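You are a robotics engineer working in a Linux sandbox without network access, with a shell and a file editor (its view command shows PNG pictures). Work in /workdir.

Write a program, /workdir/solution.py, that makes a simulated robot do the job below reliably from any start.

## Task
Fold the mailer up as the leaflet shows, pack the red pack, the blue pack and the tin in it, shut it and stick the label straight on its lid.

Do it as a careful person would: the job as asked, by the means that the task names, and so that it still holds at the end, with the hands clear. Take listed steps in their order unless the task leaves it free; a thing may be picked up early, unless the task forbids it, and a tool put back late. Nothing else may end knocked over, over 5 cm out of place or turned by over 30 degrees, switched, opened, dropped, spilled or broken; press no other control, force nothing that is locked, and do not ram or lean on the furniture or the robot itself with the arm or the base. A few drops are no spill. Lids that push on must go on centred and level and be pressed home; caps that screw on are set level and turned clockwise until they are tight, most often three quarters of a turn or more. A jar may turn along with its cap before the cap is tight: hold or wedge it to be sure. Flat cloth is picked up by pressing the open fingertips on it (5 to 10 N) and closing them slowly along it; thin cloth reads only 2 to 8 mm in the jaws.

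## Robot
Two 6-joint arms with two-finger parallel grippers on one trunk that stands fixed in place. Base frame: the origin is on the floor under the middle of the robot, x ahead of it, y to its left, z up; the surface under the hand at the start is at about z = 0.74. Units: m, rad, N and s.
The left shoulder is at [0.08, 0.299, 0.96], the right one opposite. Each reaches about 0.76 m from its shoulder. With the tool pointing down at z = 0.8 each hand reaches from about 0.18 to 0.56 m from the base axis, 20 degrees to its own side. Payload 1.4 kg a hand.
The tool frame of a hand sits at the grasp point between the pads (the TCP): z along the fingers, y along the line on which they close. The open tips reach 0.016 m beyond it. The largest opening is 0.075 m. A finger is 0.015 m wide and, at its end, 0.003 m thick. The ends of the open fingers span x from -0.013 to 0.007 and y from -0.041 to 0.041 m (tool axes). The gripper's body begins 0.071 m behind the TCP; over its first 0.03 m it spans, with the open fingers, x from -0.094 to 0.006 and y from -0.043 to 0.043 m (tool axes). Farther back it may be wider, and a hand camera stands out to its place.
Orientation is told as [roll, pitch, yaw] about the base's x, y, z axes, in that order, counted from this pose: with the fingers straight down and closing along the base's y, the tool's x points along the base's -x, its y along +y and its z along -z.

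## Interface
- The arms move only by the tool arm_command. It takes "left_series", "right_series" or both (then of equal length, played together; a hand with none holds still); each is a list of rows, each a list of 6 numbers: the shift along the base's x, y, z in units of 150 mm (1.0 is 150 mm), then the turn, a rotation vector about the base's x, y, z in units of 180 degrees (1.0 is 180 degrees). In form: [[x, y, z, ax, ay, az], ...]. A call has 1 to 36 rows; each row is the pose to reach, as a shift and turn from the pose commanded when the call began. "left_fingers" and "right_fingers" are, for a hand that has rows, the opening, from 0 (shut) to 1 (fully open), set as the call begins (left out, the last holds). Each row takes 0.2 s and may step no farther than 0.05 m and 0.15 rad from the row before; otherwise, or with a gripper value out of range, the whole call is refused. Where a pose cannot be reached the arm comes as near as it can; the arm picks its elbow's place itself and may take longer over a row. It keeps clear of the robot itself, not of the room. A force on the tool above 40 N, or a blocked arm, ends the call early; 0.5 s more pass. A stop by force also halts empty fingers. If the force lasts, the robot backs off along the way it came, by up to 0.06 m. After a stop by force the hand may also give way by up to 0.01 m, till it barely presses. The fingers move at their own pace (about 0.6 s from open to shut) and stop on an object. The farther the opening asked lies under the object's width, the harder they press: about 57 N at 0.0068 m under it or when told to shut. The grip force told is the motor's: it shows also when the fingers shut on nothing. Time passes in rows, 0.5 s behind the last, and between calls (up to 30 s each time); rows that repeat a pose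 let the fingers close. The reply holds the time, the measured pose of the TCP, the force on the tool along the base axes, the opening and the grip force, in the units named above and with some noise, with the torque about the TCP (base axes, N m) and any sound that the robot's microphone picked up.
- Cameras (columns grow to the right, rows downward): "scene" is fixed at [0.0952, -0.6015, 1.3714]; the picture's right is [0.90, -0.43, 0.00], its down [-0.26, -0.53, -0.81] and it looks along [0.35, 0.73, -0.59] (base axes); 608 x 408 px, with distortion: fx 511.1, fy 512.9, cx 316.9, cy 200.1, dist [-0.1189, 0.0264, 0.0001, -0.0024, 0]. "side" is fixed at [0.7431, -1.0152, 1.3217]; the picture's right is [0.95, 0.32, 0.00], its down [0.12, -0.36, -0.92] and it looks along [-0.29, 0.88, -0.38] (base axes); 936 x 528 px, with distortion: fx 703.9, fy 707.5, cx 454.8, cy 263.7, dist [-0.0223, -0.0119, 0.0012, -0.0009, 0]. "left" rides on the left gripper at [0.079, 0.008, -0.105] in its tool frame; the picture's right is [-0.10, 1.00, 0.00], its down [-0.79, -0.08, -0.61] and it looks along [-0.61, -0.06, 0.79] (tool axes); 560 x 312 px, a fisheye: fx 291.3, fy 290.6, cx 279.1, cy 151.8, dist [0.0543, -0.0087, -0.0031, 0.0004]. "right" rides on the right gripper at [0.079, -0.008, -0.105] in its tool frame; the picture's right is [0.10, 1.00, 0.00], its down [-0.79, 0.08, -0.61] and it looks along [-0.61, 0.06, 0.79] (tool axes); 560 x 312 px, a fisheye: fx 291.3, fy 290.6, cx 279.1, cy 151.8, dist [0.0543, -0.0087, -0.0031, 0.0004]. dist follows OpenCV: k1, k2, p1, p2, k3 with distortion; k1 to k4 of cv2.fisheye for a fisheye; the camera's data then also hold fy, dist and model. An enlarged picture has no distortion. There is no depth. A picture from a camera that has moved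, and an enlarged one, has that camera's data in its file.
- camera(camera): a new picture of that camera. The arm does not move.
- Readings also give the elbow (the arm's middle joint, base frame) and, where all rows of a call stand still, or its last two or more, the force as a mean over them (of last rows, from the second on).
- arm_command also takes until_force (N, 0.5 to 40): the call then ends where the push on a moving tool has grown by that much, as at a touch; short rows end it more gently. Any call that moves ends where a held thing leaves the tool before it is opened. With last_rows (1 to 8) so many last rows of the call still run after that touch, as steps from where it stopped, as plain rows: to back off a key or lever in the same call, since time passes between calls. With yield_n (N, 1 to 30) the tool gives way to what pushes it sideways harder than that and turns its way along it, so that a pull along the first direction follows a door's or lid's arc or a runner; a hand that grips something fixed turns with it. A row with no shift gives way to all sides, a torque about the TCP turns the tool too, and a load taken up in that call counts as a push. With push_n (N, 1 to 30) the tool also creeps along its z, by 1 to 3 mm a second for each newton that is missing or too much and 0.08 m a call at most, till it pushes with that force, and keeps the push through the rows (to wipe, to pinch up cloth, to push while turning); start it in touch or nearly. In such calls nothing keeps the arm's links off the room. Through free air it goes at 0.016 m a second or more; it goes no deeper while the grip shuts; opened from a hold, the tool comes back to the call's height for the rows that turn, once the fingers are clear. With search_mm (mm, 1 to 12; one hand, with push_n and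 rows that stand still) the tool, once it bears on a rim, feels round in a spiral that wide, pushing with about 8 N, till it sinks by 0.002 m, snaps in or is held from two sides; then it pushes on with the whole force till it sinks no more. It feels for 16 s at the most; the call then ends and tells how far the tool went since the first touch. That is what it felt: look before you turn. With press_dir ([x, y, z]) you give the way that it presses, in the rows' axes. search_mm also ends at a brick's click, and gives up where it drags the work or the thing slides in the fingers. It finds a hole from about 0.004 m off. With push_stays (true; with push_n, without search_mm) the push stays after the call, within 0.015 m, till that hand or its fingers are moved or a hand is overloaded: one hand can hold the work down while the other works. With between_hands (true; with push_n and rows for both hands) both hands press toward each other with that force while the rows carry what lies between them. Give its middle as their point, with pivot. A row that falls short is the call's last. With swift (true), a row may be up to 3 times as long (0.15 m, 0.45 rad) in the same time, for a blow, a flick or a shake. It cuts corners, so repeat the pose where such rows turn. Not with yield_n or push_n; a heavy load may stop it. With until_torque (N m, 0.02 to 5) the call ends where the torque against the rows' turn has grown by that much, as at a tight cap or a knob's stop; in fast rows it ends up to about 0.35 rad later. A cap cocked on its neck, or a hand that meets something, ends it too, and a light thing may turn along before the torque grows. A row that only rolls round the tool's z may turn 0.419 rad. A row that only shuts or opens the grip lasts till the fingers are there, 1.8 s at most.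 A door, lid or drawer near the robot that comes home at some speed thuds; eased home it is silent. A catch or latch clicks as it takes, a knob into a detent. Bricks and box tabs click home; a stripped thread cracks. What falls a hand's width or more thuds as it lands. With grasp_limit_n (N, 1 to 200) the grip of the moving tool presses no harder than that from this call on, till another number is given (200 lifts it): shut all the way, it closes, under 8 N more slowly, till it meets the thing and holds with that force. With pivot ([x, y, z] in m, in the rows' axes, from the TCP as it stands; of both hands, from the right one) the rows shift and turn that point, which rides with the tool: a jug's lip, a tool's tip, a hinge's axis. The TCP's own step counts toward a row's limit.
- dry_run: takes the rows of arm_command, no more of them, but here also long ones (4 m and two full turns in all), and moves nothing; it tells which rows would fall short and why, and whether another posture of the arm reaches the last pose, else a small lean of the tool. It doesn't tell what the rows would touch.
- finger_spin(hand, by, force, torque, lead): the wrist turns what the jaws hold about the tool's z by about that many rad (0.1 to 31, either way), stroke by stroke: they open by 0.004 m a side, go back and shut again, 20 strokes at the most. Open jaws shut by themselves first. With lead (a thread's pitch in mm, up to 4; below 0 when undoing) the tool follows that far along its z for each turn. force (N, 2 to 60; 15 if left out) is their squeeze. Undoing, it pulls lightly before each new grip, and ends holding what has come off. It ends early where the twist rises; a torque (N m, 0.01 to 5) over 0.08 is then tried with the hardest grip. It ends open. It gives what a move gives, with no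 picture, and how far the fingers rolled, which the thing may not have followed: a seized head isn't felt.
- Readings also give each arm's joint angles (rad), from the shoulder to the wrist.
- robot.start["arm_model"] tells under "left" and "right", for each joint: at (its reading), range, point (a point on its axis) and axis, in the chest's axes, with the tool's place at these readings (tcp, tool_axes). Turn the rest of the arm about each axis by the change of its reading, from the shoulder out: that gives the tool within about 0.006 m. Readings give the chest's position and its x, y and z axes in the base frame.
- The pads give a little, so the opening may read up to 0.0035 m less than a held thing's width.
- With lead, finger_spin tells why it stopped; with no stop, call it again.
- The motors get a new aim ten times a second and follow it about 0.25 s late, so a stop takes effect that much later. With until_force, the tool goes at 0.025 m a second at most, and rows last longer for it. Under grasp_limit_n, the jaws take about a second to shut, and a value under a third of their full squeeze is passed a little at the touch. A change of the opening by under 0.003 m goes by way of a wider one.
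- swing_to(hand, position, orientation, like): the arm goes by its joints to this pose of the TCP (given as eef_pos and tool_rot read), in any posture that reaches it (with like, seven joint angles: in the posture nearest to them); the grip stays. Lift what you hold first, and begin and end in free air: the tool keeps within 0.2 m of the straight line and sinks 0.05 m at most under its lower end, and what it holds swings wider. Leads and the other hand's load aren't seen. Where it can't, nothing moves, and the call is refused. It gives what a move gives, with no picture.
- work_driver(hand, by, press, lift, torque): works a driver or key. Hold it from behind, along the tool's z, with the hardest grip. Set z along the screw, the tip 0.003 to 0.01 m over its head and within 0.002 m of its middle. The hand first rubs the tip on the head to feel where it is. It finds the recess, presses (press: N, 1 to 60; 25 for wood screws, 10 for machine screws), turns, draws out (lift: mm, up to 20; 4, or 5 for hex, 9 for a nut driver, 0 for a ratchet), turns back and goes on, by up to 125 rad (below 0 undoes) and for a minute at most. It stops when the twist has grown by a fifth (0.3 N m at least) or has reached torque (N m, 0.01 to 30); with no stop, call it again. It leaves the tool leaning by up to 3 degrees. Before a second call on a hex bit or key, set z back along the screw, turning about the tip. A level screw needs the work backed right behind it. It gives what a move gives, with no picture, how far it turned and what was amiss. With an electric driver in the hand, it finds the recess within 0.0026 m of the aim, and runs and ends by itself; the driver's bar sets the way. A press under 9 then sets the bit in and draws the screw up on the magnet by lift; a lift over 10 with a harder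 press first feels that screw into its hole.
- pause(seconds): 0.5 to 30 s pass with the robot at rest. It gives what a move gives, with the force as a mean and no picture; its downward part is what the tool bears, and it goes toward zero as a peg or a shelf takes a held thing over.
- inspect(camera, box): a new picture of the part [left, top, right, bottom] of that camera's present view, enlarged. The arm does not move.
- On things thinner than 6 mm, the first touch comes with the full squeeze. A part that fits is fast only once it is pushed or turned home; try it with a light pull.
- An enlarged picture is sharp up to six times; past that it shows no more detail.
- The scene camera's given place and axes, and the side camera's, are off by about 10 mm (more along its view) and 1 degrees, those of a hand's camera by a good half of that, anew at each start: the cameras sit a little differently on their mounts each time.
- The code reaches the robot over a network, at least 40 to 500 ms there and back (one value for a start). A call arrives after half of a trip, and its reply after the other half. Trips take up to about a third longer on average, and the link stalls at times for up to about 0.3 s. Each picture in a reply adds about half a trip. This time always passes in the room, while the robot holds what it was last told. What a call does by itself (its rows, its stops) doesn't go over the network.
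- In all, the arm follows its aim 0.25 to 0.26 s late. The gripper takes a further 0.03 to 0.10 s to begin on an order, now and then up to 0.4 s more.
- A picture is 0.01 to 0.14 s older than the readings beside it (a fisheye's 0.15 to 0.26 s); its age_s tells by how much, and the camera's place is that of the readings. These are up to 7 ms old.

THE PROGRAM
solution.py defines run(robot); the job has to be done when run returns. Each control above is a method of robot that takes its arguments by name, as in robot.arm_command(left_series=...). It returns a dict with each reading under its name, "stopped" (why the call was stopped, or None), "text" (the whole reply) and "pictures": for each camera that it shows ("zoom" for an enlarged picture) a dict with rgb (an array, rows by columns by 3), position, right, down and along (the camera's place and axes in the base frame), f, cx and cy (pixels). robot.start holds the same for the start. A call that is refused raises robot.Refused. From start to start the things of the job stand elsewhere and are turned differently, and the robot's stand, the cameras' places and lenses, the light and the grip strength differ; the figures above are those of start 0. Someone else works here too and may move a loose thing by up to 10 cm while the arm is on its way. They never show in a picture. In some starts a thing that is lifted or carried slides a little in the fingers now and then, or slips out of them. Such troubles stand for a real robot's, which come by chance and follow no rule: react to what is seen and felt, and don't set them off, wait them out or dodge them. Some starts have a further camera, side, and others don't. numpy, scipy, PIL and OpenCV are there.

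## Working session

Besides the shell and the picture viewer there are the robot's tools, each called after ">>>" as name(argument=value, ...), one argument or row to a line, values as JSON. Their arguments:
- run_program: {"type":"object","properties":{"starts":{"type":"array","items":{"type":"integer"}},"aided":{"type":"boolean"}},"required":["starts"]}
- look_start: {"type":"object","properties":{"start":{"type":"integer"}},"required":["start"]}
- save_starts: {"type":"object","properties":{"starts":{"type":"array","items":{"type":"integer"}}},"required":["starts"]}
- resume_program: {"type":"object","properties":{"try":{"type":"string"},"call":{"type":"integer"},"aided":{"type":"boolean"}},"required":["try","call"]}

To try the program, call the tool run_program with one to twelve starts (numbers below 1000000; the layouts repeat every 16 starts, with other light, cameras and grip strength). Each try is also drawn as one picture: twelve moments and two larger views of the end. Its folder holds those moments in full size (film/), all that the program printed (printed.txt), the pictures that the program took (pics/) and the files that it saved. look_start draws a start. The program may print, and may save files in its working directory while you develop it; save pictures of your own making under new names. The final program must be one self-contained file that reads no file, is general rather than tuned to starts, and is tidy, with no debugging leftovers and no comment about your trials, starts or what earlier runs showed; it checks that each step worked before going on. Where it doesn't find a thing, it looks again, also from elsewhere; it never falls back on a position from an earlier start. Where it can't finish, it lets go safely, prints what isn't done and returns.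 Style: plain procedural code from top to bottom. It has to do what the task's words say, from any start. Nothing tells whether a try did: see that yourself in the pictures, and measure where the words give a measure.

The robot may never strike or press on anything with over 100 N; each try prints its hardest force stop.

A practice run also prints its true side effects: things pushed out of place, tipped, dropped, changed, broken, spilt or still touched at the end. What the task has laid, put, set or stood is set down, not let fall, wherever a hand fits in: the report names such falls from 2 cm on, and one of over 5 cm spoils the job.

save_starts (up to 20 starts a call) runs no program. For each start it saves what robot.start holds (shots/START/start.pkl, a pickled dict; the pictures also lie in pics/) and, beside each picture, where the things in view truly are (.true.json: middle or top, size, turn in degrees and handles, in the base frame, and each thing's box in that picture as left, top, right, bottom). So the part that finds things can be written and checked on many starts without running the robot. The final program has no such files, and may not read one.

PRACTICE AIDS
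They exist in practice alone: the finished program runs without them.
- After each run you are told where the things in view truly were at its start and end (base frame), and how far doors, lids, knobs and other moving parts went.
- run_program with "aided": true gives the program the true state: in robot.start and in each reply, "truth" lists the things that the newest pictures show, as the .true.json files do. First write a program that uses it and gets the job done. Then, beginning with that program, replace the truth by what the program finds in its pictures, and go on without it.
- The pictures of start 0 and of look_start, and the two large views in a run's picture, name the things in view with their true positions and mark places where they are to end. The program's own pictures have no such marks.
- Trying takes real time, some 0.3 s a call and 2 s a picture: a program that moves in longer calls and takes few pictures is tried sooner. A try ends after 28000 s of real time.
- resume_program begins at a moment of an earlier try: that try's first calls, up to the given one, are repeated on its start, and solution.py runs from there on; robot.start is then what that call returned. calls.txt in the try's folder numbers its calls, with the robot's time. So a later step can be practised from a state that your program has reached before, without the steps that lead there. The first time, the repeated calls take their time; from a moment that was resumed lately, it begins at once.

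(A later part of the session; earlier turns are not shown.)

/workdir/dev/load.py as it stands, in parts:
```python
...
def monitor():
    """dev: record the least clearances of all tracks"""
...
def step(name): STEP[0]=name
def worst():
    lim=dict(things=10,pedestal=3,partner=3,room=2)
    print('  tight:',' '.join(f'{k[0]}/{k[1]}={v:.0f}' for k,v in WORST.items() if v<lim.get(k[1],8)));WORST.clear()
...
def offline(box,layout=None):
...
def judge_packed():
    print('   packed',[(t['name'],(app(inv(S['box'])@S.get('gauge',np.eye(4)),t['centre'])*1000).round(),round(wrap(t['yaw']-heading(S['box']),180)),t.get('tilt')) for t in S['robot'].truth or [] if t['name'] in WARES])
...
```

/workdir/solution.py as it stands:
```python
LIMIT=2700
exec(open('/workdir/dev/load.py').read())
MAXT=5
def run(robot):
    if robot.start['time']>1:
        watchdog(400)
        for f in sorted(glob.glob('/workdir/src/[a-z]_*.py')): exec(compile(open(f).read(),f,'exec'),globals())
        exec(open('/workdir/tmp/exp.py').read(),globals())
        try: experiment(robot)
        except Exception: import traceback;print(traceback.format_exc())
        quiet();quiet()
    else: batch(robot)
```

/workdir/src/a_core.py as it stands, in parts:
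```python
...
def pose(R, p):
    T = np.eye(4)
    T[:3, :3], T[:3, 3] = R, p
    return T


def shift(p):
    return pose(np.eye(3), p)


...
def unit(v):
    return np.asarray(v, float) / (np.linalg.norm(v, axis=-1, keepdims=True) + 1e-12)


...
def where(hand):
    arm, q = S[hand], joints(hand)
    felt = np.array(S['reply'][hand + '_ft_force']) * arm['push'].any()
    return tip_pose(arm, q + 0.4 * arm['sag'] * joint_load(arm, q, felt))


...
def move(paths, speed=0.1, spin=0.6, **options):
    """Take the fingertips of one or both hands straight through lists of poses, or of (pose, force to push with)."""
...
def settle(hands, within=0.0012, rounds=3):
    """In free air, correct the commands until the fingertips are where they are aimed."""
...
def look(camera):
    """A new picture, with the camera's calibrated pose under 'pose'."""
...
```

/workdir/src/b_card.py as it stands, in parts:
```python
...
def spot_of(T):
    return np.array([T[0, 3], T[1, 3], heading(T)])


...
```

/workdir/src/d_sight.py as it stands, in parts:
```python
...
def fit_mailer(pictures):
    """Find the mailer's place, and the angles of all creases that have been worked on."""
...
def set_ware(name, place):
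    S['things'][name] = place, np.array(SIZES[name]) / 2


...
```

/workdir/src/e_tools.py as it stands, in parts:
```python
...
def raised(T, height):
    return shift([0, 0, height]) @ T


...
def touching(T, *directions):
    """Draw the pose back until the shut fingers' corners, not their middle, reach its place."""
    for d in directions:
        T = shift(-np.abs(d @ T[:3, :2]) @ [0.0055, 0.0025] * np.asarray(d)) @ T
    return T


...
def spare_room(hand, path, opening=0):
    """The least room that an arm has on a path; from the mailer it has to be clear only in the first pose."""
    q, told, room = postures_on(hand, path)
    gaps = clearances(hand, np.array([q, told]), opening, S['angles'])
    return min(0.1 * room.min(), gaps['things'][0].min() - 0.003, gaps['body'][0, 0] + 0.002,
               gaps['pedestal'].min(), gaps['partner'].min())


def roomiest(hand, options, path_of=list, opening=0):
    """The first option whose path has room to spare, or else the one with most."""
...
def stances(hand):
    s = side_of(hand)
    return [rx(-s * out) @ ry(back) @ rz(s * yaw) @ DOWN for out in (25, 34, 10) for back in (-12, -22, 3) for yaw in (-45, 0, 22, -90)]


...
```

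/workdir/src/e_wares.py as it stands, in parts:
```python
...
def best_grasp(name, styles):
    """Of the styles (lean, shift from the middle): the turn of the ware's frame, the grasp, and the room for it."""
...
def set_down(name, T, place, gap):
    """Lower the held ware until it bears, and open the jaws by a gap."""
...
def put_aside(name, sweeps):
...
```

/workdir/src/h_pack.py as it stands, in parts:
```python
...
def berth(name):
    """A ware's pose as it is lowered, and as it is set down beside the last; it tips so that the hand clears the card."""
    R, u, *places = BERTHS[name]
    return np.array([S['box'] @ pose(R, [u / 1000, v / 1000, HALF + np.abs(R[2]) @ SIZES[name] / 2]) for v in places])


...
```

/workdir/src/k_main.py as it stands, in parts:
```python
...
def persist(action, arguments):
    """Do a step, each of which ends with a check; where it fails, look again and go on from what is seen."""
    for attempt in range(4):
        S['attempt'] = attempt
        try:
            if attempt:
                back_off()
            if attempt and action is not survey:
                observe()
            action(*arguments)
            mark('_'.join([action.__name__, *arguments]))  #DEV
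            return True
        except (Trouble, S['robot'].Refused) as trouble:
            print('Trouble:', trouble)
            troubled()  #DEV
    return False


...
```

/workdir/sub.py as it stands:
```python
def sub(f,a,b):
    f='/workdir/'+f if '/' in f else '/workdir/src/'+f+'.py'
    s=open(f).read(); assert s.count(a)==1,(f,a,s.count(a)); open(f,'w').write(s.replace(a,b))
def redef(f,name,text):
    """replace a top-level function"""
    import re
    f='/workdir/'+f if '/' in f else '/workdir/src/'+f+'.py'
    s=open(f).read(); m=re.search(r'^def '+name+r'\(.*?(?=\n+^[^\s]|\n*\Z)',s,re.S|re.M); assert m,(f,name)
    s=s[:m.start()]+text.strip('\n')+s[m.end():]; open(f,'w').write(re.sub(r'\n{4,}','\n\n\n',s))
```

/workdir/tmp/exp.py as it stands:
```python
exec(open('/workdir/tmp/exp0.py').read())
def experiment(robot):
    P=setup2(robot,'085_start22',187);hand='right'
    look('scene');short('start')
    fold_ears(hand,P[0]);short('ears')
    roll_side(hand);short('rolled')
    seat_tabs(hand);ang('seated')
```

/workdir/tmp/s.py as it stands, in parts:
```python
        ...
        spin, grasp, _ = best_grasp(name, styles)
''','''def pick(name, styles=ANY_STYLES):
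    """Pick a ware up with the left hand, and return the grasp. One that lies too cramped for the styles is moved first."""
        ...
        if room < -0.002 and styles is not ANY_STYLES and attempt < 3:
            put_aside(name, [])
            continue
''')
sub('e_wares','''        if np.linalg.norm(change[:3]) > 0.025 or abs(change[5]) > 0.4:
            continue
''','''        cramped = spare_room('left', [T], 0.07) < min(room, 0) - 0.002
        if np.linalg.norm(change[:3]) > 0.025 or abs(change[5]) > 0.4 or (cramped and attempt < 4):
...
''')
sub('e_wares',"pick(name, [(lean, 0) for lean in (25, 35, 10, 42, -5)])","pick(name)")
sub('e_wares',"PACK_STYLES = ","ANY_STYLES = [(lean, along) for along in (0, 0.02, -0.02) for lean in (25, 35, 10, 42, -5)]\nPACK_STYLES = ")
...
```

```bash
cd /workdir && cp -r src tmp/src_091 && cat > tmp/e1.py <<'EOF'
from sub import *
redef('h_pack','pack','''def has_moved():
    """Whether the mailer is seen clearly off its place; only then is the new place taken over."""
    box, angles = S['box'], dict(S['angles'])
    fit_mailer([look('right'), look('scene')])
    print('   moved', ((spot_of(S['box']) - spot_of(box)) * [1000, 1000, 1]).round(1), round(S['share'], 2))  #DEV
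    moved = np.linalg.norm((spot_of(S['box']) - spot_of(box)) / [0.008, 0.008, 4]) > 1
    S.update(box=S['box'] if moved else box, angles=angles)
    return moved


def pack(name):
    step('pack')  #DEV
    grasp = pick(name, PACK_STYLES[name])
    for _ in range(3):
        poses = berth(name) @ grasp
        go('left', shift(way('left', -0.018, 0, 0.076)) @ poses[0])
        if not has_moved():
            break
    for aside in (0, -0.005, 0.01, -0.015, 0.02):
        lowered, T = poses = shift(way('left', 0, aside, 0)) @ poses
        move({'left': [raised(lowered, 0.03)]})
        settle(['left'])
        move({'left': [raised(lowered, 0.004)]}, speed=0.05)
        if lag('left')[2] < 0.007:
            break
    move({'left': [raised(T, 0.004)]}, speed=0.03)
    settle(['left'], 0.002, 1)
    set_down(name, T, berth(name)[1], 0.004)
    del S['things'][name]
    S['packed'].add(name)
    move({'left': [T, shift(way('left', -0.013, 0.07 * BERTHS[name][0][1, 2], 0.07)) @ T]})
    judge_packed()  #DEV
''')
sub('e_wares','''def pick(name, styles=ANY_STYLES):''','''def draw_out(name):
    """Slide a ware that lies too cramped for the open jaws toward the open table, with the shut fingers on its top."""
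    def path_of(R):
        T = touching(pose(R, app(place, [0, 0, SIZES[name][2] / 2])), -UP)
        return [raised(T, 0.012), T, (T, -5 * UP), (shift(slide) @ T, 2.5 * unit(slide) - 5 * UP)]
    place = S['things'].pop(name)[0]
    slide = 0.055 * unit([0.5, 0.3, place[2, 3]] - place[:3, 3])
    path = path_of(roomiest('left', stances('left') + stances('right'), path_of))
    set_ware(name, place)
    go('left', path[0], 0)
    settle(['left'], 0.002, 1)
    move({'left': path[1:]}, speed=0.03)
    move({'left': [(where('left'), -2 * UP), raised(where('left'), 0.03)]})
    set_ware(name, shift(slide) @ place)


def pick(name, styles=ANY_STYLES):''')
sub('e_wares','''            put_aside(name, [])
            continue
''','''            put_aside(name, [])
            continue
        if room < -0.008 and styles is ANY_STYLES and attempt < 2:
            draw_out(name)
            continue
''')
sub('k_main','for attempt in range(4):','for attempt in range(6):')
EOF
PYTHONPATH=. python3 tmp/e1.py && cat tmp/f2.py && cat all16 && cat dev/load.py | head -60
```

```text
exec(open('/workdir/dev/load.py').read())
monitor()
for i in map(int,sys.argv[1:]):
    print('LAYOUT',i);offline(None,i);t=time.time()
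    try:
        for _,f,*a in STEPS[2:]: f(*a)
    except Trouble as e: print('TROUBLE',STEP,e)
    worst();print('  sim',round(S['robot'].t),'cpu',round(time.time()-t))
import resource;print('rss',resource.getrusage(resource.RUSAGE_SELF).ru_maxrss//1024)
#!/bin/bash
f=$1;shift;a=();b=();k=0;for i in "$@"; do if ((k%2)); then b+=($i); else a+=($i); fi; k=$((k+1)); done
(timeout 560 python3 $f ${a[@]} > tmp/o1.txt 2>&1 &  timeout 560 python3 $f ${b[@]} > tmp/o2.txt 2>&1; wait); cat tmp/o1.txt tmp/o2.txt | sed "s/  */ /g; s/'//g; s/ 0\./ ./g; s/\[ /[/g"
import glob,pickle,time,json,os,sys
for _f in sorted(glob.glob('/workdir/src/[a-z]_*.py')): exec(compile(open(_f).read(),_f,'exec'))
np.set_printoptions(precision=2,suppress=True,linewidth=170)
def save(f,a): cv2.imwrite(f,np.ascontiguousarray(a[...,::-1]) if a.ndim==3 else a)
def tile(ims,n):
    h=max(i.shape[0] for i in ims);w=max(i.shape[1] for i in ims)
    W=np.zeros((h*((len(ims)+n-1)//n),w*n,3),np.uint8)
    for k,i in enumerate(ims): W[k//n*h:k//n*h+i.shape[0],k%n*w:k%n*w+i.shape[1]]=i if i.ndim==3 else i[...,None]
    return W
NAMES={'front':'front wall','back':'back wall','lid':'lid','tuck':'tuck flap'}
for _n,_s in(('L','left'),('R','right')):
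    for _k,_l in(('front ear','front ear'),('back ear','back ear'),('outer','outer wall'),('top','wall top'),('inner','inner wall'),('wing','lid wing')): NAMES[_k+' '+_n]=_s+' '+_l
def truth_state(tr):
    T={t['name']:t for t in tr or []}; m=T.get('mailer')
    ang={k:T['mailer '+v]['now'] for k,v in NAMES.items() if 'mailer '+v in T}
    if m is None: return None,ang
    a=m['yaw']+90;U=rz(a)[:,0]
    for w,e in(('back',1),('front',-1)):
        for n,k in(('left',1),('right',-1)):
            for p in(w+' ear',)+(('lid wing',) if e>0 else()):
                t=T.get(f'mailer {n} {p}')
                if t and w not in ang: x=np.array(t['axis'])*k*e;ang[w]=np.degrees(np.arctan2(x[2],e*x@U))-(ang.get('lid',0) if 'wing' in p else 0)
    if 'outer L' in ang and 'outer R' in ang:
        d=np.subtract(T['mailer left outer wall']['pivot'],T['mailer right outer wall']['pivot']); a+=np.clip(wrap(np.degrees(np.arctan2(-d[0],d[1]))-a),-.4,.4)
    return lying(m['centre'][0],m['centre'][1],a),ang
def shot(i):
    T={}
    for f in glob.glob(f'/workdir/shots/{i}/pics/*.true.json'): T.update({t['name']:t for t in json.load(open(f))['things']})
    return pickle.load(open(f'/workdir/shots/{i}/start.pkl','rb')),T
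def draw(p,box,ang,C=None,col=(0,255,0),img=None):
    im=p['rgb'].copy() if img is None else img; F=panel_frames(box,ang)
    for i,n in enumerate(PANELS):
        uv=project(p,app(F[n],RIM[RIM_PANEL==i]),C); uv=np.int32(uv[in_view(p,uv,0)]+.5); im[uv[:,1],uv[:,0]]=col
    return im
class Counter:
    def __init__(s,robot,n=0,start=None): s.r=robot;s.n=n;s.start=start or robot.start;s.Refused=robot.Refused;s.truth=robot.start.get('truth')
    def __getattr__(s,k):
        def f(**kw):
            s.n+=1; r=getattr(s.r,k)(**kw); s.truth=r.get('truth') or s.truth
            ex={a:b for a,b in r.items() if not a.startswith(('left_','right_','chest','left joints','right joints')) and a not in('text','time','truth','pictures','taken','stops so far') and not a.startswith('stopped in') and b}
            if ex and k!='inspect': print('   [call %d]'%s.n,ex)
            return r
        return f
LOG=[];T0=time.time()
def mark(name):
    d={k:v for k,v in S.items() if k!='robot'}; pickle.dump((d,S['robot'].n,S['robot'].start),open(f'state_{name}.pkl','wb'))
    print(f"MARK {name} call {S['robot'].n} t={S['reply']['time']} real={time.time()-T0:.0f}",flush=True)
class Fake:
    start={};Refused=Exception
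def restore(robot,run,name):
    d,n,start=pickle.load(open(glob.glob(f'/workdir/runs/{run}*/state_{name}.pkl')[0],'rb')); S.clear();S.update(d); S['robot']=Counter(robot or Fake,n,start)
    for h in HANDS: S[h].setdefault('push',np.zeros(3));S[h].setdefault('adrift',False);S[h].setdefault('load',np.zeros((0,4)))
    S.setdefault('things',{});S.setdefault('wall',.485);S['sounds']='';S['attempt']=0;S.setdefault('shut',False)
def tell(tag='',keys=None):
    M,a=truth_state(S['robot'].truth)
    m=[t for t in S['robot'].truth or [] if t['name']=='mailer']
    print(tag,'' if M is None else 'box d(%.0f %.0f %.1f) z%.0f tilt %s'%(*(app(inv(S['box']),M[:3,3])[:2]*1000),wrap(heading(M)-heading(S['box'])),m[0]['centre'][2]*1000,m[0]['tilt']),
      {k:round(v) for k,v in a.items() if (abs(v)>0.6 if keys is None else k in keys)},flush=True)
def tip(h):
    B=inv(S['box']); return '%s at %s aim %s F %s'%(h[0],(app(B,where(h)[:3,3])*1000).round(1),(app(B,aimed(h)[:3,3])*1000).round(0),(B[:3,:3]@S['reply'][h+'_ft_force']).round(0))
```

```bash
cd /workdir && ls runs | tail -12 && grep -n "Trouble\|roomiest\|aside" runs/091*35*/printed.txt | head -30; cat devsol
```

```text
090_start49
090_start52
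091_start28
091_start32
091_start34
091_start35
091_start39
091_start41
091_start42
091_start43
091_start53
091_start65
76:   roomiest pack left -1
80:   roomiest pack left -6
83:   roomiest aside left -14
90:Trouble: the left hand fell short of [0.2  0.42 0.77]
91:   at aside call 306 l at [-126.4  367.1   45.1] aim [-126.  367.   45.] F [-2.  0. -1.] r at [-195.4 -373.4  217.9] aim [-194. -372.  218.] F [1. 1. 0.]
93:OBS 316 aside err [0.3 0.8 0.1] 0.95 back=88/88
94:   roomiest pack left -14
95:   roomiest aside left -14
102:Trouble: the left hand fell short of [0.21 0.42 0.77]
103:   at aside call 331 l at [-124.1  368.    56.6] aim [-124.  368.   57.] F [ 2. -1. -1.] r at [-192.6 -372.8  217.9] aim [-192. -372.  218.] F [ 0. -0.  0.]
105:OBS 341 aside err [0.4 0.9 0.1] 0.95 back=88/88
106:   roomiest pack left -14
107:   roomiest aside left -14
114:Trouble: the left hand fell short of [0.21 0.42 0.77]
115:   at aside call 356 l at [-127.2  367.4   54.9] aim [-127.  367.   55.] F [ 0.  1. -1.] r at [-192.9 -373.2  217.6] aim [-192. -373.  218.] F [1. 0. 0.]
117:OBS 366 aside err [0.3 0.8 0.1] 0.95 back=88/88
118:   roomiest pack left -14
119:   roomiest aside left -14
126:Trouble: the left hand fell short of [0.2  0.42 0.77]
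127:   at aside call 381 l at [-123.  368.   57.] aim [-123.  368.   57.] F [ 1. -0. -1.] r at [-192.7 -372.4  218.5] aim [-192. -372.  218.] F [ 2. -1.  0.]
131:  tight: back first l/red pack=3 pack l/room=0 aside l/pedestal=-19
#!/bin/bash
rm -rf /workdir/tmp/live; mkdir -p /workdir/tmp/live
sed "s/else: full(robot)/else: batch(robot)/; s/^MAXT=3/MAXT=${1:-3}/" /workdir/dev/both.py > /workdir/solution.py
```

```bash
cd /workdir && ls runs/091_start35/*.pkl | head -20; sed -n 60,140p dev/load.py; cat dev/both.py
```

```text
runs/091_start35/kept_053.pkl
runs/091_start35/kept_058.pkl
runs/091_start35/kept_072.pkl
runs/091_start35/kept_114.pkl
runs/091_start35/kept_152.pkl
runs/091_start35/kept_161.pkl
runs/091_start35/kept_173.pkl
runs/091_start35/kept_195.pkl
runs/091_start35/kept_204.pkl
runs/091_start35/kept_214.pkl
runs/091_start35/kept_236.pkl
runs/091_start35/kept_240.pkl
runs/091_start35/kept_257.pkl
runs/091_start35/kept_260.pkl
runs/091_start35/kept_277.pkl
runs/091_start35/kept_281.pkl
runs/091_start35/kept_284.pkl
runs/091_start35/kept_288.pkl
runs/091_start35/kept_292.pkl
runs/091_start35/kept_298.pkl
    B=inv(S['box']); return '%s at %s aim %s F %s'%(h[0],(app(B,where(h)[:3,3])*1000).round(1),(app(B,aimed(h)[:3,3])*1000).round(0),(B[:3,:3]@S['reply'][h+'_ft_force']).round(0))
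FILM=[]
def snap(at=(0,0,30),rad=0.13,cam='scene',tag=''):
    p=dict(S['robot'].start['pictures'][cam]);p['pose']=camera_pose(p);P=app(S['box'],np.array(at)/1000)
    c=project(p,P); s=rad*p['f']/app(inv(p['pose']),P)[2]; H,W=p['rgb'].shape[:2]
    im=S['robot'].inspect(camera=cam,box=[int(max(0,c[0]-s)),int(max(0,c[1]-s)),int(min(W,c[0]+s)),int(min(H,c[1]+s))])['pictures']['zoom']['rgb']
    film(im,tag)
def film(im,tag=''):
    im=cv2.resize(im,(600,int(600*im.shape[0]/im.shape[1])),interpolation=cv2.INTER_AREA); cv2.putText(im,f'{len(FILM)} {tag}',(4,18),0,0.6,(255,0,0),2); FILM.append(im)
    k=(len(FILM)-1)//12; save(f'/workdir/tmp/film{k}.jpg',tile(FILM[12*k:],3));save(f'myfilm{k}.jpg',tile(FILM[12*k:],3))
def true_box():
    """dev: follow the box by truth, keeping the calibration's gauge"""
    M,a=truth_state(S['robot'].truth)
    if M is None: print('no truth');return
    if 'gauge' not in S: S['gauge']=S['box']@inv(M)
    S['box']=S['gauge']@M
import threading
def watchdog(seconds):
    def bark(): print('WATCHDOG',flush=True); os._exit(3)
    t=threading.Timer(seconds,bark); t.daemon=True; t.start()
watchdog(globals().get("LIMIT",int(os.environ.get("LIMIT",600))))
def true_things(tr):
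    for t in tr or []:
        if t['name'] in('red pack','blue pack','tin'): S['things'][t['name']]=(pose(rz(t['yaw']),t['centre']),np.array(t['size'])/2)
        if t['name']=='label' and 'feeder' not in S['things']: S['things']['feeder']=(pose(rz(wrap(t['yaw']+90,180)),t['centre'])@shift([.03,0,-.0375]),np.array([.072,.06,.039]))
def true_angles():
    S['angles'].update(truth_state(S['robot'].truth)[1])

WORST={};STEP=['']
def monitor():
    """dev: record the least clearances of all tracks"""
    plain=send
    def f(tracks,*a,**k):
        for h,t in tracks.items():
            t=np.array(t);c=clearances(h,t,S[h]['opening'],S['angles']);r=S[h]['range']
            c['room']=np.minimum(t-r[:,0],r[:,1]-t).min(1)*.0573
            bl=arm_balls(h,t,S[h]['opening']);bl=(bl[0][:,:-10],bl[1][:-10]);del c['things'],c['mailer'],c['table'],c['body']
            c.update({n:block_gap(bl,b) for n,b in dict(S['things'],mast=MAST).items() if STEP[0] not in('aside','pack')})
            for n in c:
                key=(STEP[0]+" "+h[0],n);WORST[key]=min(WORST.get(key,99),c[n].min()*1000)
        return plain(tracks,*a,**k)
    globals()['send']=f
def step(name): STEP[0]=name
def worst():
    lim=dict(things=10,pedestal=3,partner=3,room=2)
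    print('  tight:',' '.join(f'{k[0]}/{k[1]}={v:.0f}' for k,v in WORST.items() if v<lim.get(k[1],8)));WORST.clear()
class Ideal:
    Refused=Exception;truth=None;n=0
    def __init__(s,start): s.start=start;s.t=0
    def arm_command(s,**k):
        s.t+=.8+.2*len(k.get('left_series',k.get('right_series')));s.n+=1
        r=dict(s.start,stopped=None,heard='click',time=round(s.t,1))
        for h in HANDS:
            T=chain(S[h],S[h]['aim'])[0];r[h+'_eef_pos']=T[:3,3];r[h+'_tool_rot']=Rotation.from_matrix(T[:3,:3]@DOWN).as_euler('xyz')
            r[h+'_joint angles']=np.insert(S[h]['aim'],2,0);r[h+'_ft_force']=-S[h]['push'];r[h+'_width']=max(.002,S[h]['opening'])
        return r
    def pause(s,seconds): s.t+=seconds;return S['reply']
def offline(box,layout=None):
    st,T=shot(layout or 0);begin(Ideal(st));S['box']=lying(*box) if box else truth_state(T.values())[0]
    g=globals()
    for n in 'tell snap mark look locate peek troubled judge_packed spot_label keep judge_thing'.split(): g[n]=lambda *a,**k:None
    def obs(hands=HANDS):
        hands=[h for h in hands if h!=S['holder']]
        for h in hands: stand_by(h)
        fingers({h:.075 for h in hands});S['robot'].t+=2
    S['wall']=.49;g.update(observe=lambda *a:obs(*a) or [0,0],is_folded=lambda e,p:S['angles'].get(e,0)>45,holds=lambda n:True,is_inside=lambda p:p is None,spot_ware=lambda *a:None,reach_of=lambda *a:.07,pinch=lambda h:fingers({h:0}),fit_label=lambda p,place,*a:(place,99),plan_view=lambda p,g:(np.zeros(g.shape),np.ones(g.shape[:2],bool)))
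    if layout is not None: true_room(layout);true_label(layout)
    park('left');stand_by('right')
BOXES=[(.35,.0,0),(.36,.12,-12),(.36,-.1,12),(.43,.1,10),(.43,-.08,-12),(.352,.043,16),(.38,0,-15)]

def dev(robot,run,name):
    restore(robot,run,name);monitor()
def quiet(): print(' '*2500+'.',flush=True)


EDGE=[.19,.19,.19,.17,.30,.20,.17,.27,.29,.335,.22,.23,.23,.34,.23,.23]
FOOT=[.66,.62,.66,.615,.78,.68,.615,.75,.76,.81,.68,.70,.70,.82,.72,.69]
WALLY=np.array([.43,.432,.432,.483,.531,.432,.483,.48,.48,.435,.483,.483,.483,.48,.48,.432])+.0115
def true_room(i):
    true_things(shot(i)[1].values());S['things']['tin'][0][:3,:3]=np.eye(3);S['edge']=EDGE[i]
    set_wall(WALLY[i]);S['things'].update(leaflet=(shift([FOOT[i]+.2,.1,.8]),np.array([.2,.25,.15])))
LIMIT=2700
exec(open('/workdir/dev/load.py').read())
MAXT=3
def run(robot):
    if robot.start['time']>1:
        watchdog(400)
        for f in sorted(glob.glob('/workdir/src/[a-z]_*.py')): exec(compile(open(f).read(),f,'exec'),globals())
        exec(open('/workdir/tmp/exp.py').read(),globals())
        try: experiment(robot)
        except Exception: import traceback;print(traceback.format_exc())
        quiet();quiet()
    else: full(robot)
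```

```bash
cd /workdir && sed -i "s/holds=lambda n:True,/holds=lambda n:True,has_moved=lambda:False,/" dev/load.py && cat > tmp/t1.py <<'EOF'
exec(open('/workdir/dev/load.py').read())
monitor()
for name,x,y,a in (('tin',.192,.427,0),('tin',.2,.25,0),('red pack',.2,.35,90),('red pack',.215,.3,0),('blue pack',.2,.42,60),('tin',.21,.33,0)):
    offline(None,3)
    for n in WARES: S['things'].pop(n)
    set_ware(name,pose(rz(a),[x,y,TABLE+SIZES[name][2]/2]))
    step('aside')
    print(name,x,y,a,'room',best_grasp(name,ANY_STYLES)[2])
    try: pick(name);print('  picked at',S['picked'][2][:3,3])
    except Trouble as e: print('TROUBLE',e)
    worst()
EOF
timeout 200 python3 tmp/t1.py 2>&1 | tail -40 & ./off 3; wait
```

```text
   roomiest aside left -18
tin 0.192 0.427 0 room -0.017915622220390018
   roomiest aside left -18
   roomiest aside left -17
  picked at [0.24 0.41 0.75]
  tight: aside l/pedestal=-21
   roomiest aside left 0
tin 0.2 0.25 0 room -0.0003051708750801598
   roomiest aside left 0
  picked at [0.2  0.25 0.75]
  tight: aside l/pedestal=-1
   roomiest aside left -9
red pack 0.2 0.35 90 room -0.009252443020926385
   roomiest aside left -9
   roomiest aside left -7
  picked at [0.25 0.34 0.75]
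  tight: aside l/pedestal=-11
   roomiest aside left -22
red pack 0.215 0.3 0 room -0.02241597658432264
   roomiest aside left -22
  picked at [0.27 0.3  0.75]
  tight: 
   roomiest aside left -20
blue pack 0.2 0.42 60 room -0.01959984695428694
   roomiest aside left -20
   roomiest aside left -9
  picked at [0.25 0.4  0.75]
  tight: aside l/pedestal=-13
   roomiest aside left 1
tin 0.21 0.33 0 room 0.0009554900521291376
   roomiest aside left 1
  picked at [0.21 0.33 0.75]
  tight: aside l/pedestal=-3

L 3; round L 26 [28.4 4.8 -17. ] [31. 12.5 6. ]; aside red pack [0.56 .41]; back L 6 [31 13 8] [31 12 0] [33 12 6] [39 10 -6]; front L 18 [39 10 -6] [39 10 12] [39 10 6] [39 10 6]; side L 19 [39 10 6] [41 12 -6]; side R 18 [41 12 -6] [39 7 6]; roomiest pack L 0; reach tin 70.0; reach red pack 70.0; reach tin 70.0; reach red pack 70.0; wing R 20 [39 7 6] [39 7 6]; roomiest wing R -13; wing L 6 [39 7 6] [39 0 12]; roomiest label R -13; feeder 1.0 .0 .0; tight: pack l/room=0 tuck l/pedestal=-3 label r/pedestal=-5 label r/room=2 label r/feeder=-9; sim 673 cpu 37;rss 347;rss 93;
```

```bash
cd /workdir && cat > tmp/t2.py <<'EOF'
exec(open('/workdir/dev/load.py').read())
import builtins
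res={}
cases=(('tin',.192,.427,0),('red pack',.2,.35,90),('red pack',.215,.3,0),('blue pack',.2,.42,60),('tin',.19,.33,0))
for name,x,y,a in cases:
    offline(None,3)
    for n in WARES: S['things'].pop(n)
    for out,back,yaw in product((-25,-10,10,25),(-12,3,15,28,40),(-135,-90,-45,0,45,90,135)):
        R=rx(-out)@ry(back)@rz(yaw)@DOWN
        T=touching(pose(R,[x,y,.762]),-UP);sl=0.055*unit(np.array([.5-x,.3-y,0]))
        res.setdefault((out,back,yaw),[]).append(1000*spare_room('left',[raised(T,.012),(T,-5*UP),(shift(sl)@T,-5*UP)]))
for k in sorted(res,key=lambda k:-min(res[k]))[:14]: print(k,np.round(res[k]))
EOF
timeout 200 python3 tmp/t2.py 2>&1 | tail -40
```

```text
(-25, 40, 0) [29. 33. 24. 37. 27.]
(-25, 28, -45) [21. 30. 35. 29. 21.]
(-25, 40, -45) [34. 22. 17. 40. 19.]
(-25, 28, -90) [17. 38. 46. 24. 28.]
(-10, 40, 0) [14. 36. 30. 22. 31.]
(-25, 40, -90) [10. 37. 28. 17. 34.]
(-10, 28, -45) [10. 29. 44. 17. 21.]
(-10, 40, -45) [ 9. 38. 31. 16. 32.]
(-25, 28, 45) [ 8. 23. 38. 15. 13.]
(-25, 15, -90) [ 7. 16. 31. 16.  6.]
(-25, 15, 90) [ 6. 15. 20. 13.  5.]
(-10, 28, 0) [ 4. 12. 24. 11.  4.]
(-25, 28, 90) [ 3. 32. 17. 10. 26.]
(-25, 40, 45) [ 1. 33. 25.  8. 32.]
```

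```bash
cd /workdir && cat > tmp/e2.py <<'EOF'
from sub import *
sub('e_wares',"""    path = path_of(roomiest('left', stances('left') + stances('right'), path_of))
""","""    path = path_of(roomiest('left', [rx(out) @ ry(back) @ rz(yaw) @ DOWN for back in (0, 28) for out in (10, 25) for yaw in (-45, -90)], path_of))
""")
sub('e_wares',"for lean in (25, 35, 10, 42, -5)]","for lean in (25, 35, 10, 42, -5)] + [(-24, 0)]")
EOF
PYTHONPATH=. python3 tmp/e2.py && sed -i "s/try: pick(name);print('  picked at',S\['picked'\]\[2\]\[:3,3\])/try: pick(name,PACK_STYLES[name]);print('  picked at',S['picked'][2][:3,3])/" tmp/t1.py && timeout 200 python3 tmp/t1.py 2>&1 | tail -60; ./build; grep -n "step(\|tell(\|keep(\|mark(\|STEP\b\|judge\|show_fit\|print(" solution.py; awk 'length>140' solution.py | wc -l; python3 -m pyflakes solution.py 2>&1 | head
```

```text
   roomiest aside left -1
tin 0.192 0.427 0 room -0.001233925599540581
   roomiest aside left -17
   roomiest aside left -1
   aside tin [0.41 0.41]
  picked at [0.41 0.41 0.75]
  tight: aside l/pedestal=2
   roomiest aside left 0
tin 0.2 0.25 0 room -0.0003051708750801598
   roomiest aside left -9
   roomiest aside left 0
   aside tin [0.5  0.41]
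  picked at [0.5  0.41 0.75]
  tight: aside l/pedestal=-1 aside l/room=1
   roomiest aside left -9
red pack 0.2 0.35 90 room -0.009252443020926385
   roomiest aside left -10
   roomiest aside left -9
   aside red pack [0.56 0.41]
  picked at [0.56 0.41 0.75]
  tight: 
red pack 0.215 0.3 0 room 0.010499994952326334
   roomiest aside left -84
   aside red pack [0.41 0.41]
  picked at [0.41 0.41 0.75]
  tight: 
   roomiest aside left -20
blue pack 0.2 0.42 60 room -0.01959984695428694
   roomiest aside left -47
   roomiest aside left -20
   aside blue pack [0.56 0.41]
  picked at [0.56 0.41 0.75]
  tight: 
tin 0.21 0.33 0 room 0.006545259106306142
   roomiest aside left 1
  picked at [0.21 0.33 0.75]
  tight: aside l/pedestal=-3
2310 lines
2252:        print('The label is askew.')
2288:            print('Trouble:', trouble)
2303:            print('Not done:', ', '.join(entry[0] for entry in steps[index:]))
2305:    print('The mailer is folded, packed, shut and labelled.')
1
python3.13: No module named pyflakes
```

```bash
cd /workdir && cat > lint <<'EOF'
#!/usr/bin/env python3
import symtable,builtins,re,ast
s=open('/workdir/solution.py').read();g={};exec(compile(s,'solution.py','exec'),g)
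def walk(t):
    for y in t.get_symbols():
        if y.is_global() and y.is_referenced() and y.get_name() not in g and not hasattr(builtins,y.get_name()): print('undefined',t.get_name(),y.get_name())
        if t.get_type()=='function' and y.is_local() and y.is_assigned() and not y.is_referenced() and y.get_name()!='_' and not any(y.get_name() in [z.get_name() for z in c.get_symbols()] for c in t.get_children()): print('unused local',t.get_name(),y.get_name())
    for c in t.get_children(): walk(c)
walk(symtable.symtable(s,'s','exec'))
for n in g:
    if not n.startswith('__') and len(re.findall(r'\b'+n+r'\b',s))<2: print('unused',n)
d=[n.name for n in ast.parse(s).body if isinstance(n,ast.FunctionDef)];print('dups',[n for n in set(d) if d.count(n)>1])
keys=set(re.findall(r"S\['([a-z ]+)'\]",s));print({k:len(re.findall(r"S\['%s'\]"%k,s)) for k in keys})
for i,l in enumerate(s.splitlines()):
    if len(l)>140: print('long',i+1,l[:60])
EOF
chmod +x lint; ./lint; grep -n "def begin" -A12 solution.py
```

```text
undefined top x
undefined top name
undefined top panel
undefined top u
undefined top v
undefined top w
undefined top along
undefined top lean
unused local short_rows i
unused local short_rows T
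unused local play first
unused local move i
unused local survey_poses s
unused local survey_poses rng
unused local survey_poses rim
unused local learn inside
unused local clearances frames
unused local fit_shape k
unused local drawn bodies
unused local shape frames
unused local fit_from middle
unused local routes rng
unused local routes poses
unused local routes mirror
unused local routes spread
unused local routes spot
unused local stances s
unused local steer extra
unused local pry error
unused local free_place hand
unused local ear_prys ear
unused local ear_prys u
unused local drag_path frames
unused local genexpr R
unused local ear_path ear
unused local ear_path u
unused local is_folded dark
unused local is_folded edge
unused local is_folded pixels
unused local fold_ears picture
unused local berth R
unused local berth u
unused local wing_path wing
unused run
dups []
{'fixed': 2, 'gains': 2, 'stuck': 2, 'left': 6, 'edge': 8, 'box': 52, 'label': 5, 'holder': 10, 'reply': 14, 'packed': 7, 'label grip': 2, 'things': 28, 'shut': 3, 'sounds': 5, 'locked': 4, 'wall': 2, 'robot': 10, 'picked': 4, 'attempt': 3, 'angles': 58}
long 1335     path = path_of(roomiest('left', [rx(out) @ ry(back) @ rz
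736:def begin(robot):
737-    S.clear()
738-    S.update(robot=robot, reply=robot.start, fixed={}, gains={}, angles={}, things={}, edge=0.17, sounds='',
739-             locked=set(), packed=set(), holder=None, shut=False, attempt=0)
740-    for hand in HANDS:
741-        S[hand] = make_arm(robot.start, hand)
742-
743-
744-# ---------------------------------------------------------------- clearances
745-# The arms are strings of balls (x, y, z, radius); things are blocks (pose, half sizes).
746-
747-def beads(a, b, radius, count, end_radius=None):
748-    return np.linspace([*a, radius], [*b, radius if end_radius is None else end_radius], count) / 1000
```

```bash
cd /workdir && cat > tmp/e3.py <<'EOF'
from sub import *
sub('e_wares',"""    path = path_of(roomiest('left', [rx(out) @ ry(back) @ rz(yaw) @ DOWN for back in (0, 28) for out in (10, 25) for yaw in (-45, -90)], path_of))
""","""    leans = [rx(inward) @ ry(back) @ rz(yaw) @ DOWN for back in (0, 28) for inward in (10, 25) for yaw in (-45, -90)]
    path = path_of(roomiest('left', leans, path_of))
""")
EOF
PYTHONPATH=. python3 tmp/e3.py && ./build && grep -n "#DEV" src/*.py | grep -v "^\S*\s*\(step\|tell\|print\|keep\|judge\|mark\|show_fit\|troubled\)" | cut -c1-170; cp solution.py tmp/sol_092.py
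```

```text
2311 lines
src/d_sight.py:41:    view['rgb'] = rgb  #DEV
src/d_sight.py:108:    S['share'] = best[1]  #DEV
src/d_sight.py:150:    S['score'] = score  #DEV
src/f_fold.py:199:        look('scene');tell('  pressed ' + tip(hand) + tip(second))  #DEV
```

>>> run_program(
  starts=[100,101,102,103,104,105,106,107,108,109,110,111],
  aided=false,
)

```text
start 100: the program ran to its end; ended at 794 s after 434 calls; force stops 0; side effects: none; picture: runs/092_start100/film.png
truly, at the start (base frame, m): mailer middle [0.403, 0.15, 0.741], turned -118.0 degrees; red pack middle [0.366, 0.456, 0.751], turned -153.0 degrees; mailer inside top [0.406, 0.148, 0.743], turned -118.0 degrees; blue pack middle [0.493, 0.415, 0.751], turned 163.0 degrees; tin middle [0.589, 0.315, 0.75], turned 180.0 degrees; label middle [0.586, -0.267, 0.815], turned -81.0 degrees; mailer right inner wall middle [0.313, -0.017, 0.741], turned to 0.0 degrees (shut 90.0, open 0.0); mailer right wall top middle [0.328, 0.011, 0.741], turned to 0.0 degrees (shut 90.0, open 0.0); mailer front wall middle [0.328, 0.19, 0.741], turned to 0.0 degrees (shut 90.0, open 0.0); mailer right front ear middle [0.273, 0.086, 0.741], turned to -0.0 degrees (shut 90.0, open 0.0); mailer right outer wall middle [0.344, 0.04, 0.741], turned to -0.0 degrees (shut 90.0, open 0.0); mailer left front ear middle [0.384, 0.293, 0.741], turned to -0.0 degrees (shut 90.0, open 0.0); mailer right back ear middle [0.422, 0.007, 0.741], turned to 0.0 degrees (shut 90.0, open 0.0); mailer left outer wall middle [0.462, 0.26, 0.741], turned to -0.0 degrees (shut 90.0, open 0.0); mailer left wall top middle [0.477, 0.289, 0.741], turned to 0.0 degrees (shut 90.0, open 0.0); mailer left inner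 wall middle [0.492, 0.317, 0.741], turned to 0.0 degrees (shut 90.0, open 0.0)
truly, at the end (base frame, m): mailer middle [0.385, 0.005, 0.741], turned -74.0 degrees; red pack middle [0.385, 0.049, 0.754], turned -165.0 degrees; mailer inside top [0.389, 0.006, 0.743], turned -74.0 degrees; blue pack middle [0.395, 0.007, 0.754], turned -166.0 degrees; tin middle [0.401, -0.039, 0.753], turned 106.0 degrees; label middle [0.386, -0.007, 0.799], turned -75.0 degrees; mailer left wall top middle [0.36, 0.094, 0.8], turned to 82.4 degrees (shut 90.0, open 0.0); mailer left outer wall middle [0.359, 0.097, 0.771], turned to 89.6 degrees (shut 90.0, open 0.0); mailer left lid wing middle [0.363, 0.085, 0.776], turned to 92.8 degrees (shut 90.0, open 0.0); mailer left inner wall middle [0.361, 0.09, 0.772], turned to 96.8 degrees (shut 90.0, open 0.0); mailer left front ear middle [0.329, 0.085, 0.77], turned to 89.5 degrees (shut 90.0, open 0.0); mailer left back ear middle [0.39, 0.102, 0.769], turned to 89.5 degrees (shut 90.0, open 0.0); mailer lid middle [0.385, 0.005, 0.797], turned to 91.1 degrees (shut 90.0, open 0.0); mailer front wall middle [0.33, -0.011, 0.77], turned to 89.0 degrees (shut 90.0, open 0.0); mailer tuck flap middle [0.333, -0.01, 0.769], turned to 88.5 degrees (shut 90.0, open 0.0); mailer back wall middle [0.439, 0.02, 0.771], turned to 91.3 degrees (shut 90.0, open 0.0)
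truly, parts that move: mailer right inner wall turns from 90 (shut) to 0 (open) degrees: 0 at the start, 0 to 110 on the way, 98.5 at the end; mailer right wall top turns from 90 (shut) to 0 (open) degrees: 0 at the start, -0.1 to 97 on the way, 80.7 at the end; mailer front wall turns from 90 (shut) to 0 (open) degrees: 0 at the start, -0.1 to 142.9 on the way, 89 at the end; mailer right front ear turns from 90 (shut) to 0 (open) degrees: -0 at the start, -15.2 to 159.8 on the way, 89.5 at the end; mailer right outer wall turns from 90 (shut) to 0 (open) degrees: -0 at the start, -0.1 to 90.5 on the way, 89.6 at the end; mailer left front ear turns from 90 (shut) to 0 (open) degrees: -0 at the start, -2.5 to 161.4 on the way, 89.5 at the end; mailer right back ear turns from 90 (shut) to 0 (open) degrees: 0 at the start, -14 to 158 on the way, 89.5 at the end; mailer left outer wall turns from 90 (shut) to 0 (open) degrees: -0 at the start, -6.5 to 90.4 on the way, 89.6 at the end
The mailer is folded, packed, shut and labelled.

start 101: the program ran to its end; ended at 967 s after 503 calls; force stops 0; side effects: none; picture: runs/092_start101/film.png
truly, at the start (base frame, m): mailer middle [0.368, -0.039, 0.741], turned -106.0 degrees; red pack middle [0.257, 0.352, 0.751], turned 55.0 degrees; mailer inside top [0.372, -0.04, 0.743], turned -106.0 degrees; blue pack middle [0.402, 0.251, 0.751], turned -140.0 degrees; tin middle [0.583, 0.176, 0.75], turned -11.0 degrees; label middle [0.437, -0.316, 0.815], turned -112.0 degrees; mailer right outer wall middle [0.334, -0.159, 0.741], turned to -0.0 degrees (shut 90.0, open 0.0); mailer right front ear middle [0.255, -0.129, 0.741], turned to -0.0 degrees (shut 90.0, open 0.0); mailer right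 wall top middle [0.325, -0.19, 0.741], turned to 0.0 degrees (shut 90.0, open 0.0); mailer front wall middle [0.286, -0.016, 0.741], turned to 0.0 degrees (shut 90.0, open 0.0); mailer right back ear middle [0.417, -0.175, 0.741], turned to 0.0 degrees (shut 90.0, open 0.0); mailer right inner wall middle [0.316, -0.221, 0.741], turned to 0.0 degrees (shut 90.0, open 0.0); mailer back wall middle [0.451, -0.063, 0.741], turned to -0.0 degrees (shut 90.0, open 0.0); mailer left front ear middle [0.32, 0.097, 0.741], turned to -0.0 degrees (shut 90.0, open 0.0); mailer left inner wall middle [0.42, 0.143, 0.741], turned to 0.0 degrees (shut 90.0, open 0.0); mailer left wall top middle [0.412, 0.112, 0.741], turned to 0.0 degrees (shut 90.0, open 0.0)
truly, at the end (base frame, m): mailer middle [0.395, 0.033, 0.741], turned -71.0 degrees; red pack middle [0.389, 0.083, 0.754], turned 17.0 degrees; mailer inside top [0.399, 0.034, 0.743], turned -71.0 degrees; blue pack middle [0.405, 0.037, 0.754], turned -165.0 degrees; tin middle [0.415, -0.009, 0.753], turned 7.0 degrees; label middle [0.437, -0.316, 0.815], turned -112.0 degrees; mailer right lid wing middle [0.488, -0.047, 0.855], turned to 1.1 degrees (shut 90.0, open 0.0); mailer left lid wing middle [0.406, 0.125, 0.856], turned to 92.4 degrees (shut 90.0, open 0.0); mailer left wall top middle [0.365, 0.121, 0.8], turned to 85.6 degrees (shut 90.0, open 0.0); mailer right wall top middle [0.425, -0.055, 0.8], turned to 83.7 degrees (shut 90.0, open 0.0); mailer tuck flap middle [0.457, 0.054, 0.934], turned to -0.0 degrees (shut 90.0, open 0.0); mailer left outer wall middle [0.364, 0.124, 0.771], turned to 89.5 degrees (shut 90.0, open 0.0); mailer left inner wall middle [0.366, 0.117, 0.772], turned to 93.7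 degrees (shut 90.0, open 0.0); mailer right outer wall middle [0.427, -0.058, 0.771], turned to 89.5 degrees (shut 90.0, open 0.0); mailer left back ear middle [0.396, 0.131, 0.77], turned to 89.5 degrees (shut 90.0, open 0.0); mailer right inner wall middle [0.424, -0.051, 0.772], turned to 95.6 degrees (shut 90.0, open 0.0)
truly, parts that move: mailer right outer wall turns from 90 (shut) to 0 (open) degrees: -0 at the start, -0.7 to 90.5 on the way, 89.5 at the end; mailer right front ear turns from 90 (shut) to 0 (open) degrees: -0 at the start, -12.7 to 161.5 on the way, 89.5 at the end; mailer right wall top turns from 90 (shut) to 0 (open) degrees: 0 at the start, -0.2 to 97.8 on the way, 83.7 at the end; mailer front wall turns from 90 (shut) to 0 (open) degrees: 0 at the start, -0.1 to 142.5 on the way, 89.9 at the end; mailer right back ear turns from 90 (shut) to 0 (open) degrees: 0 at the start, -14.1 to 155.1 on the way, 89.5 at the end; mailer right inner wall turns from 90 (shut) to 0 (open) degrees: 0 at the start, 0 to 109.7 on the way, 95.6 at the end; mailer back wall turns from 90 (shut) to 0 (open) degrees: -0 at the start, -0.3 to 144.2 on the way, 87.5 at the end; mailer left front ear turns from 90 (shut) to 0 (open) degrees: -0 at the start, -2.5 to 162.8 on the way, 89.5 at the end
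Trouble: the left wall did not lock
Trouble: the right hand cannot reach [ 0.541 -0.1    0.859]
Trouble: the right hand cannot reach [ 0.538 -0.08   0.859]
Trouble: the right hand cannot reach [ 0.538 -0.079  0.859]
Trouble: the right hand cannot reach [ 0.537 -0.076  0.859]
Trouble: the right hand cannot reach [ 0.539 -0.076  0.859]
Trouble: the right hand cannot reach [ 0.537 -0.076  0.859]
Not done: fold the right wing, shut the lid, stick the label on, press the label down

start 102: the program ran to its end; ended at 791 s after 445 calls; force stops 0; side effects: none; picture: runs/092_start102/film.png
truly, at the start (base frame, m): mailer middle [0.294, 0.041, 0.741], turned -55.0 degrees; red pack middle [0.397, 0.419, 0.751], turned -160.0 degrees; mailer inside top [0.297, 0.043, 0.743], turned -55.0 degrees; blue pack middle [0.29, 0.331, 0.751], turned -40.0 degrees; tin middle [0.496, 0.39, 0.75], turned 23.0 degrees; label middle [0.25, -0.307, 0.815], turned -77.0 degrees; mailer front wall middle [0.224, -0.007, 0.741], turned to 0.0 degrees (shut 90.0, open 0.0); mailer left lid wing middle [0.374, 0.225, 0.741], turned to 0.0 degrees (shut 90.0, open 0.0); mailer left back ear middle [0.297, 0.185, 0.741], turned to 0.0 degrees (shut 90.0, open 0.0); mailer back wall middle [0.365, 0.09, 0.741], turned to -0.0 degrees (shut 90.0, open 0.0); mailer right front ear middle [0.291, -0.103, 0.741], turned to -0.0 degrees (shut 90.0, open 0.0); mailer right outer wall middle [0.365, -0.062, 0.741], turned to -0.0 degrees (shut 90.0, open 0.0); mailer left front ear middle [0.158, 0.09, 0.741], turned to -0.0 degrees (shut 90.0, open 0.0); mailer left outer wall middle [0.223, 0.144, 0.741], turned to -0.0 degrees (shut 90.0, open 0.0); mailer right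 wall top middle [0.383, -0.089, 0.741], turned to 0.0 degrees (shut 90.0, open 0.0); mailer left inner wall middle [0.187, 0.197, 0.741], turned to 0.0 degrees (shut 90.0, open 0.0)
truly, at the end (base frame, m): mailer middle [0.402, 0.049, 0.741], turned -79.0 degrees; red pack middle [0.403, 0.101, 0.754], turned -172.0 degrees; mailer inside top [0.406, 0.05, 0.743], turned -79.0 degrees; blue pack middle [0.411, 0.054, 0.754], turned 6.0 degrees; tin middle [0.412, 0.006, 0.753], turned -146.0 degrees; label middle [0.409, 0.019, 0.799], turned -81.0 degrees; mailer left wall top middle [0.383, 0.14, 0.8], turned to 83.6 degrees (shut 90.0, open 0.0); label feeder middle [0.288, -0.298, 0.777], turned -77.0 degrees; mailer left outer wall middle [0.383, 0.143, 0.771], turned to 89.6 degrees (shut 90.0, open 0.0); mailer left lid wing middle [0.385, 0.131, 0.776], turned to 93.2 degrees (shut 90.0, open 0.0); mailer left inner wall middle [0.384, 0.136, 0.772], turned to 95.7 degrees (shut 90.0, open 0.0); mailer left back ear middle [0.414, 0.146, 0.769], turned to 89.5 degrees (shut 90.0, open 0.0); mailer lid middle [0.402, 0.049, 0.797], turned to 91.1 degrees (shut 90.0, open 0.0); red cord tip middle [0.277, -0.414, 0.746], turned -90.0 degrees; red cord tip middle [0.277, -0.456, 0.746], turned -90.0 degrees; mailer front wall middle [0.346, 0.038, 0.77], turned to 89.0 degrees (shut 90.0, open 0.0)
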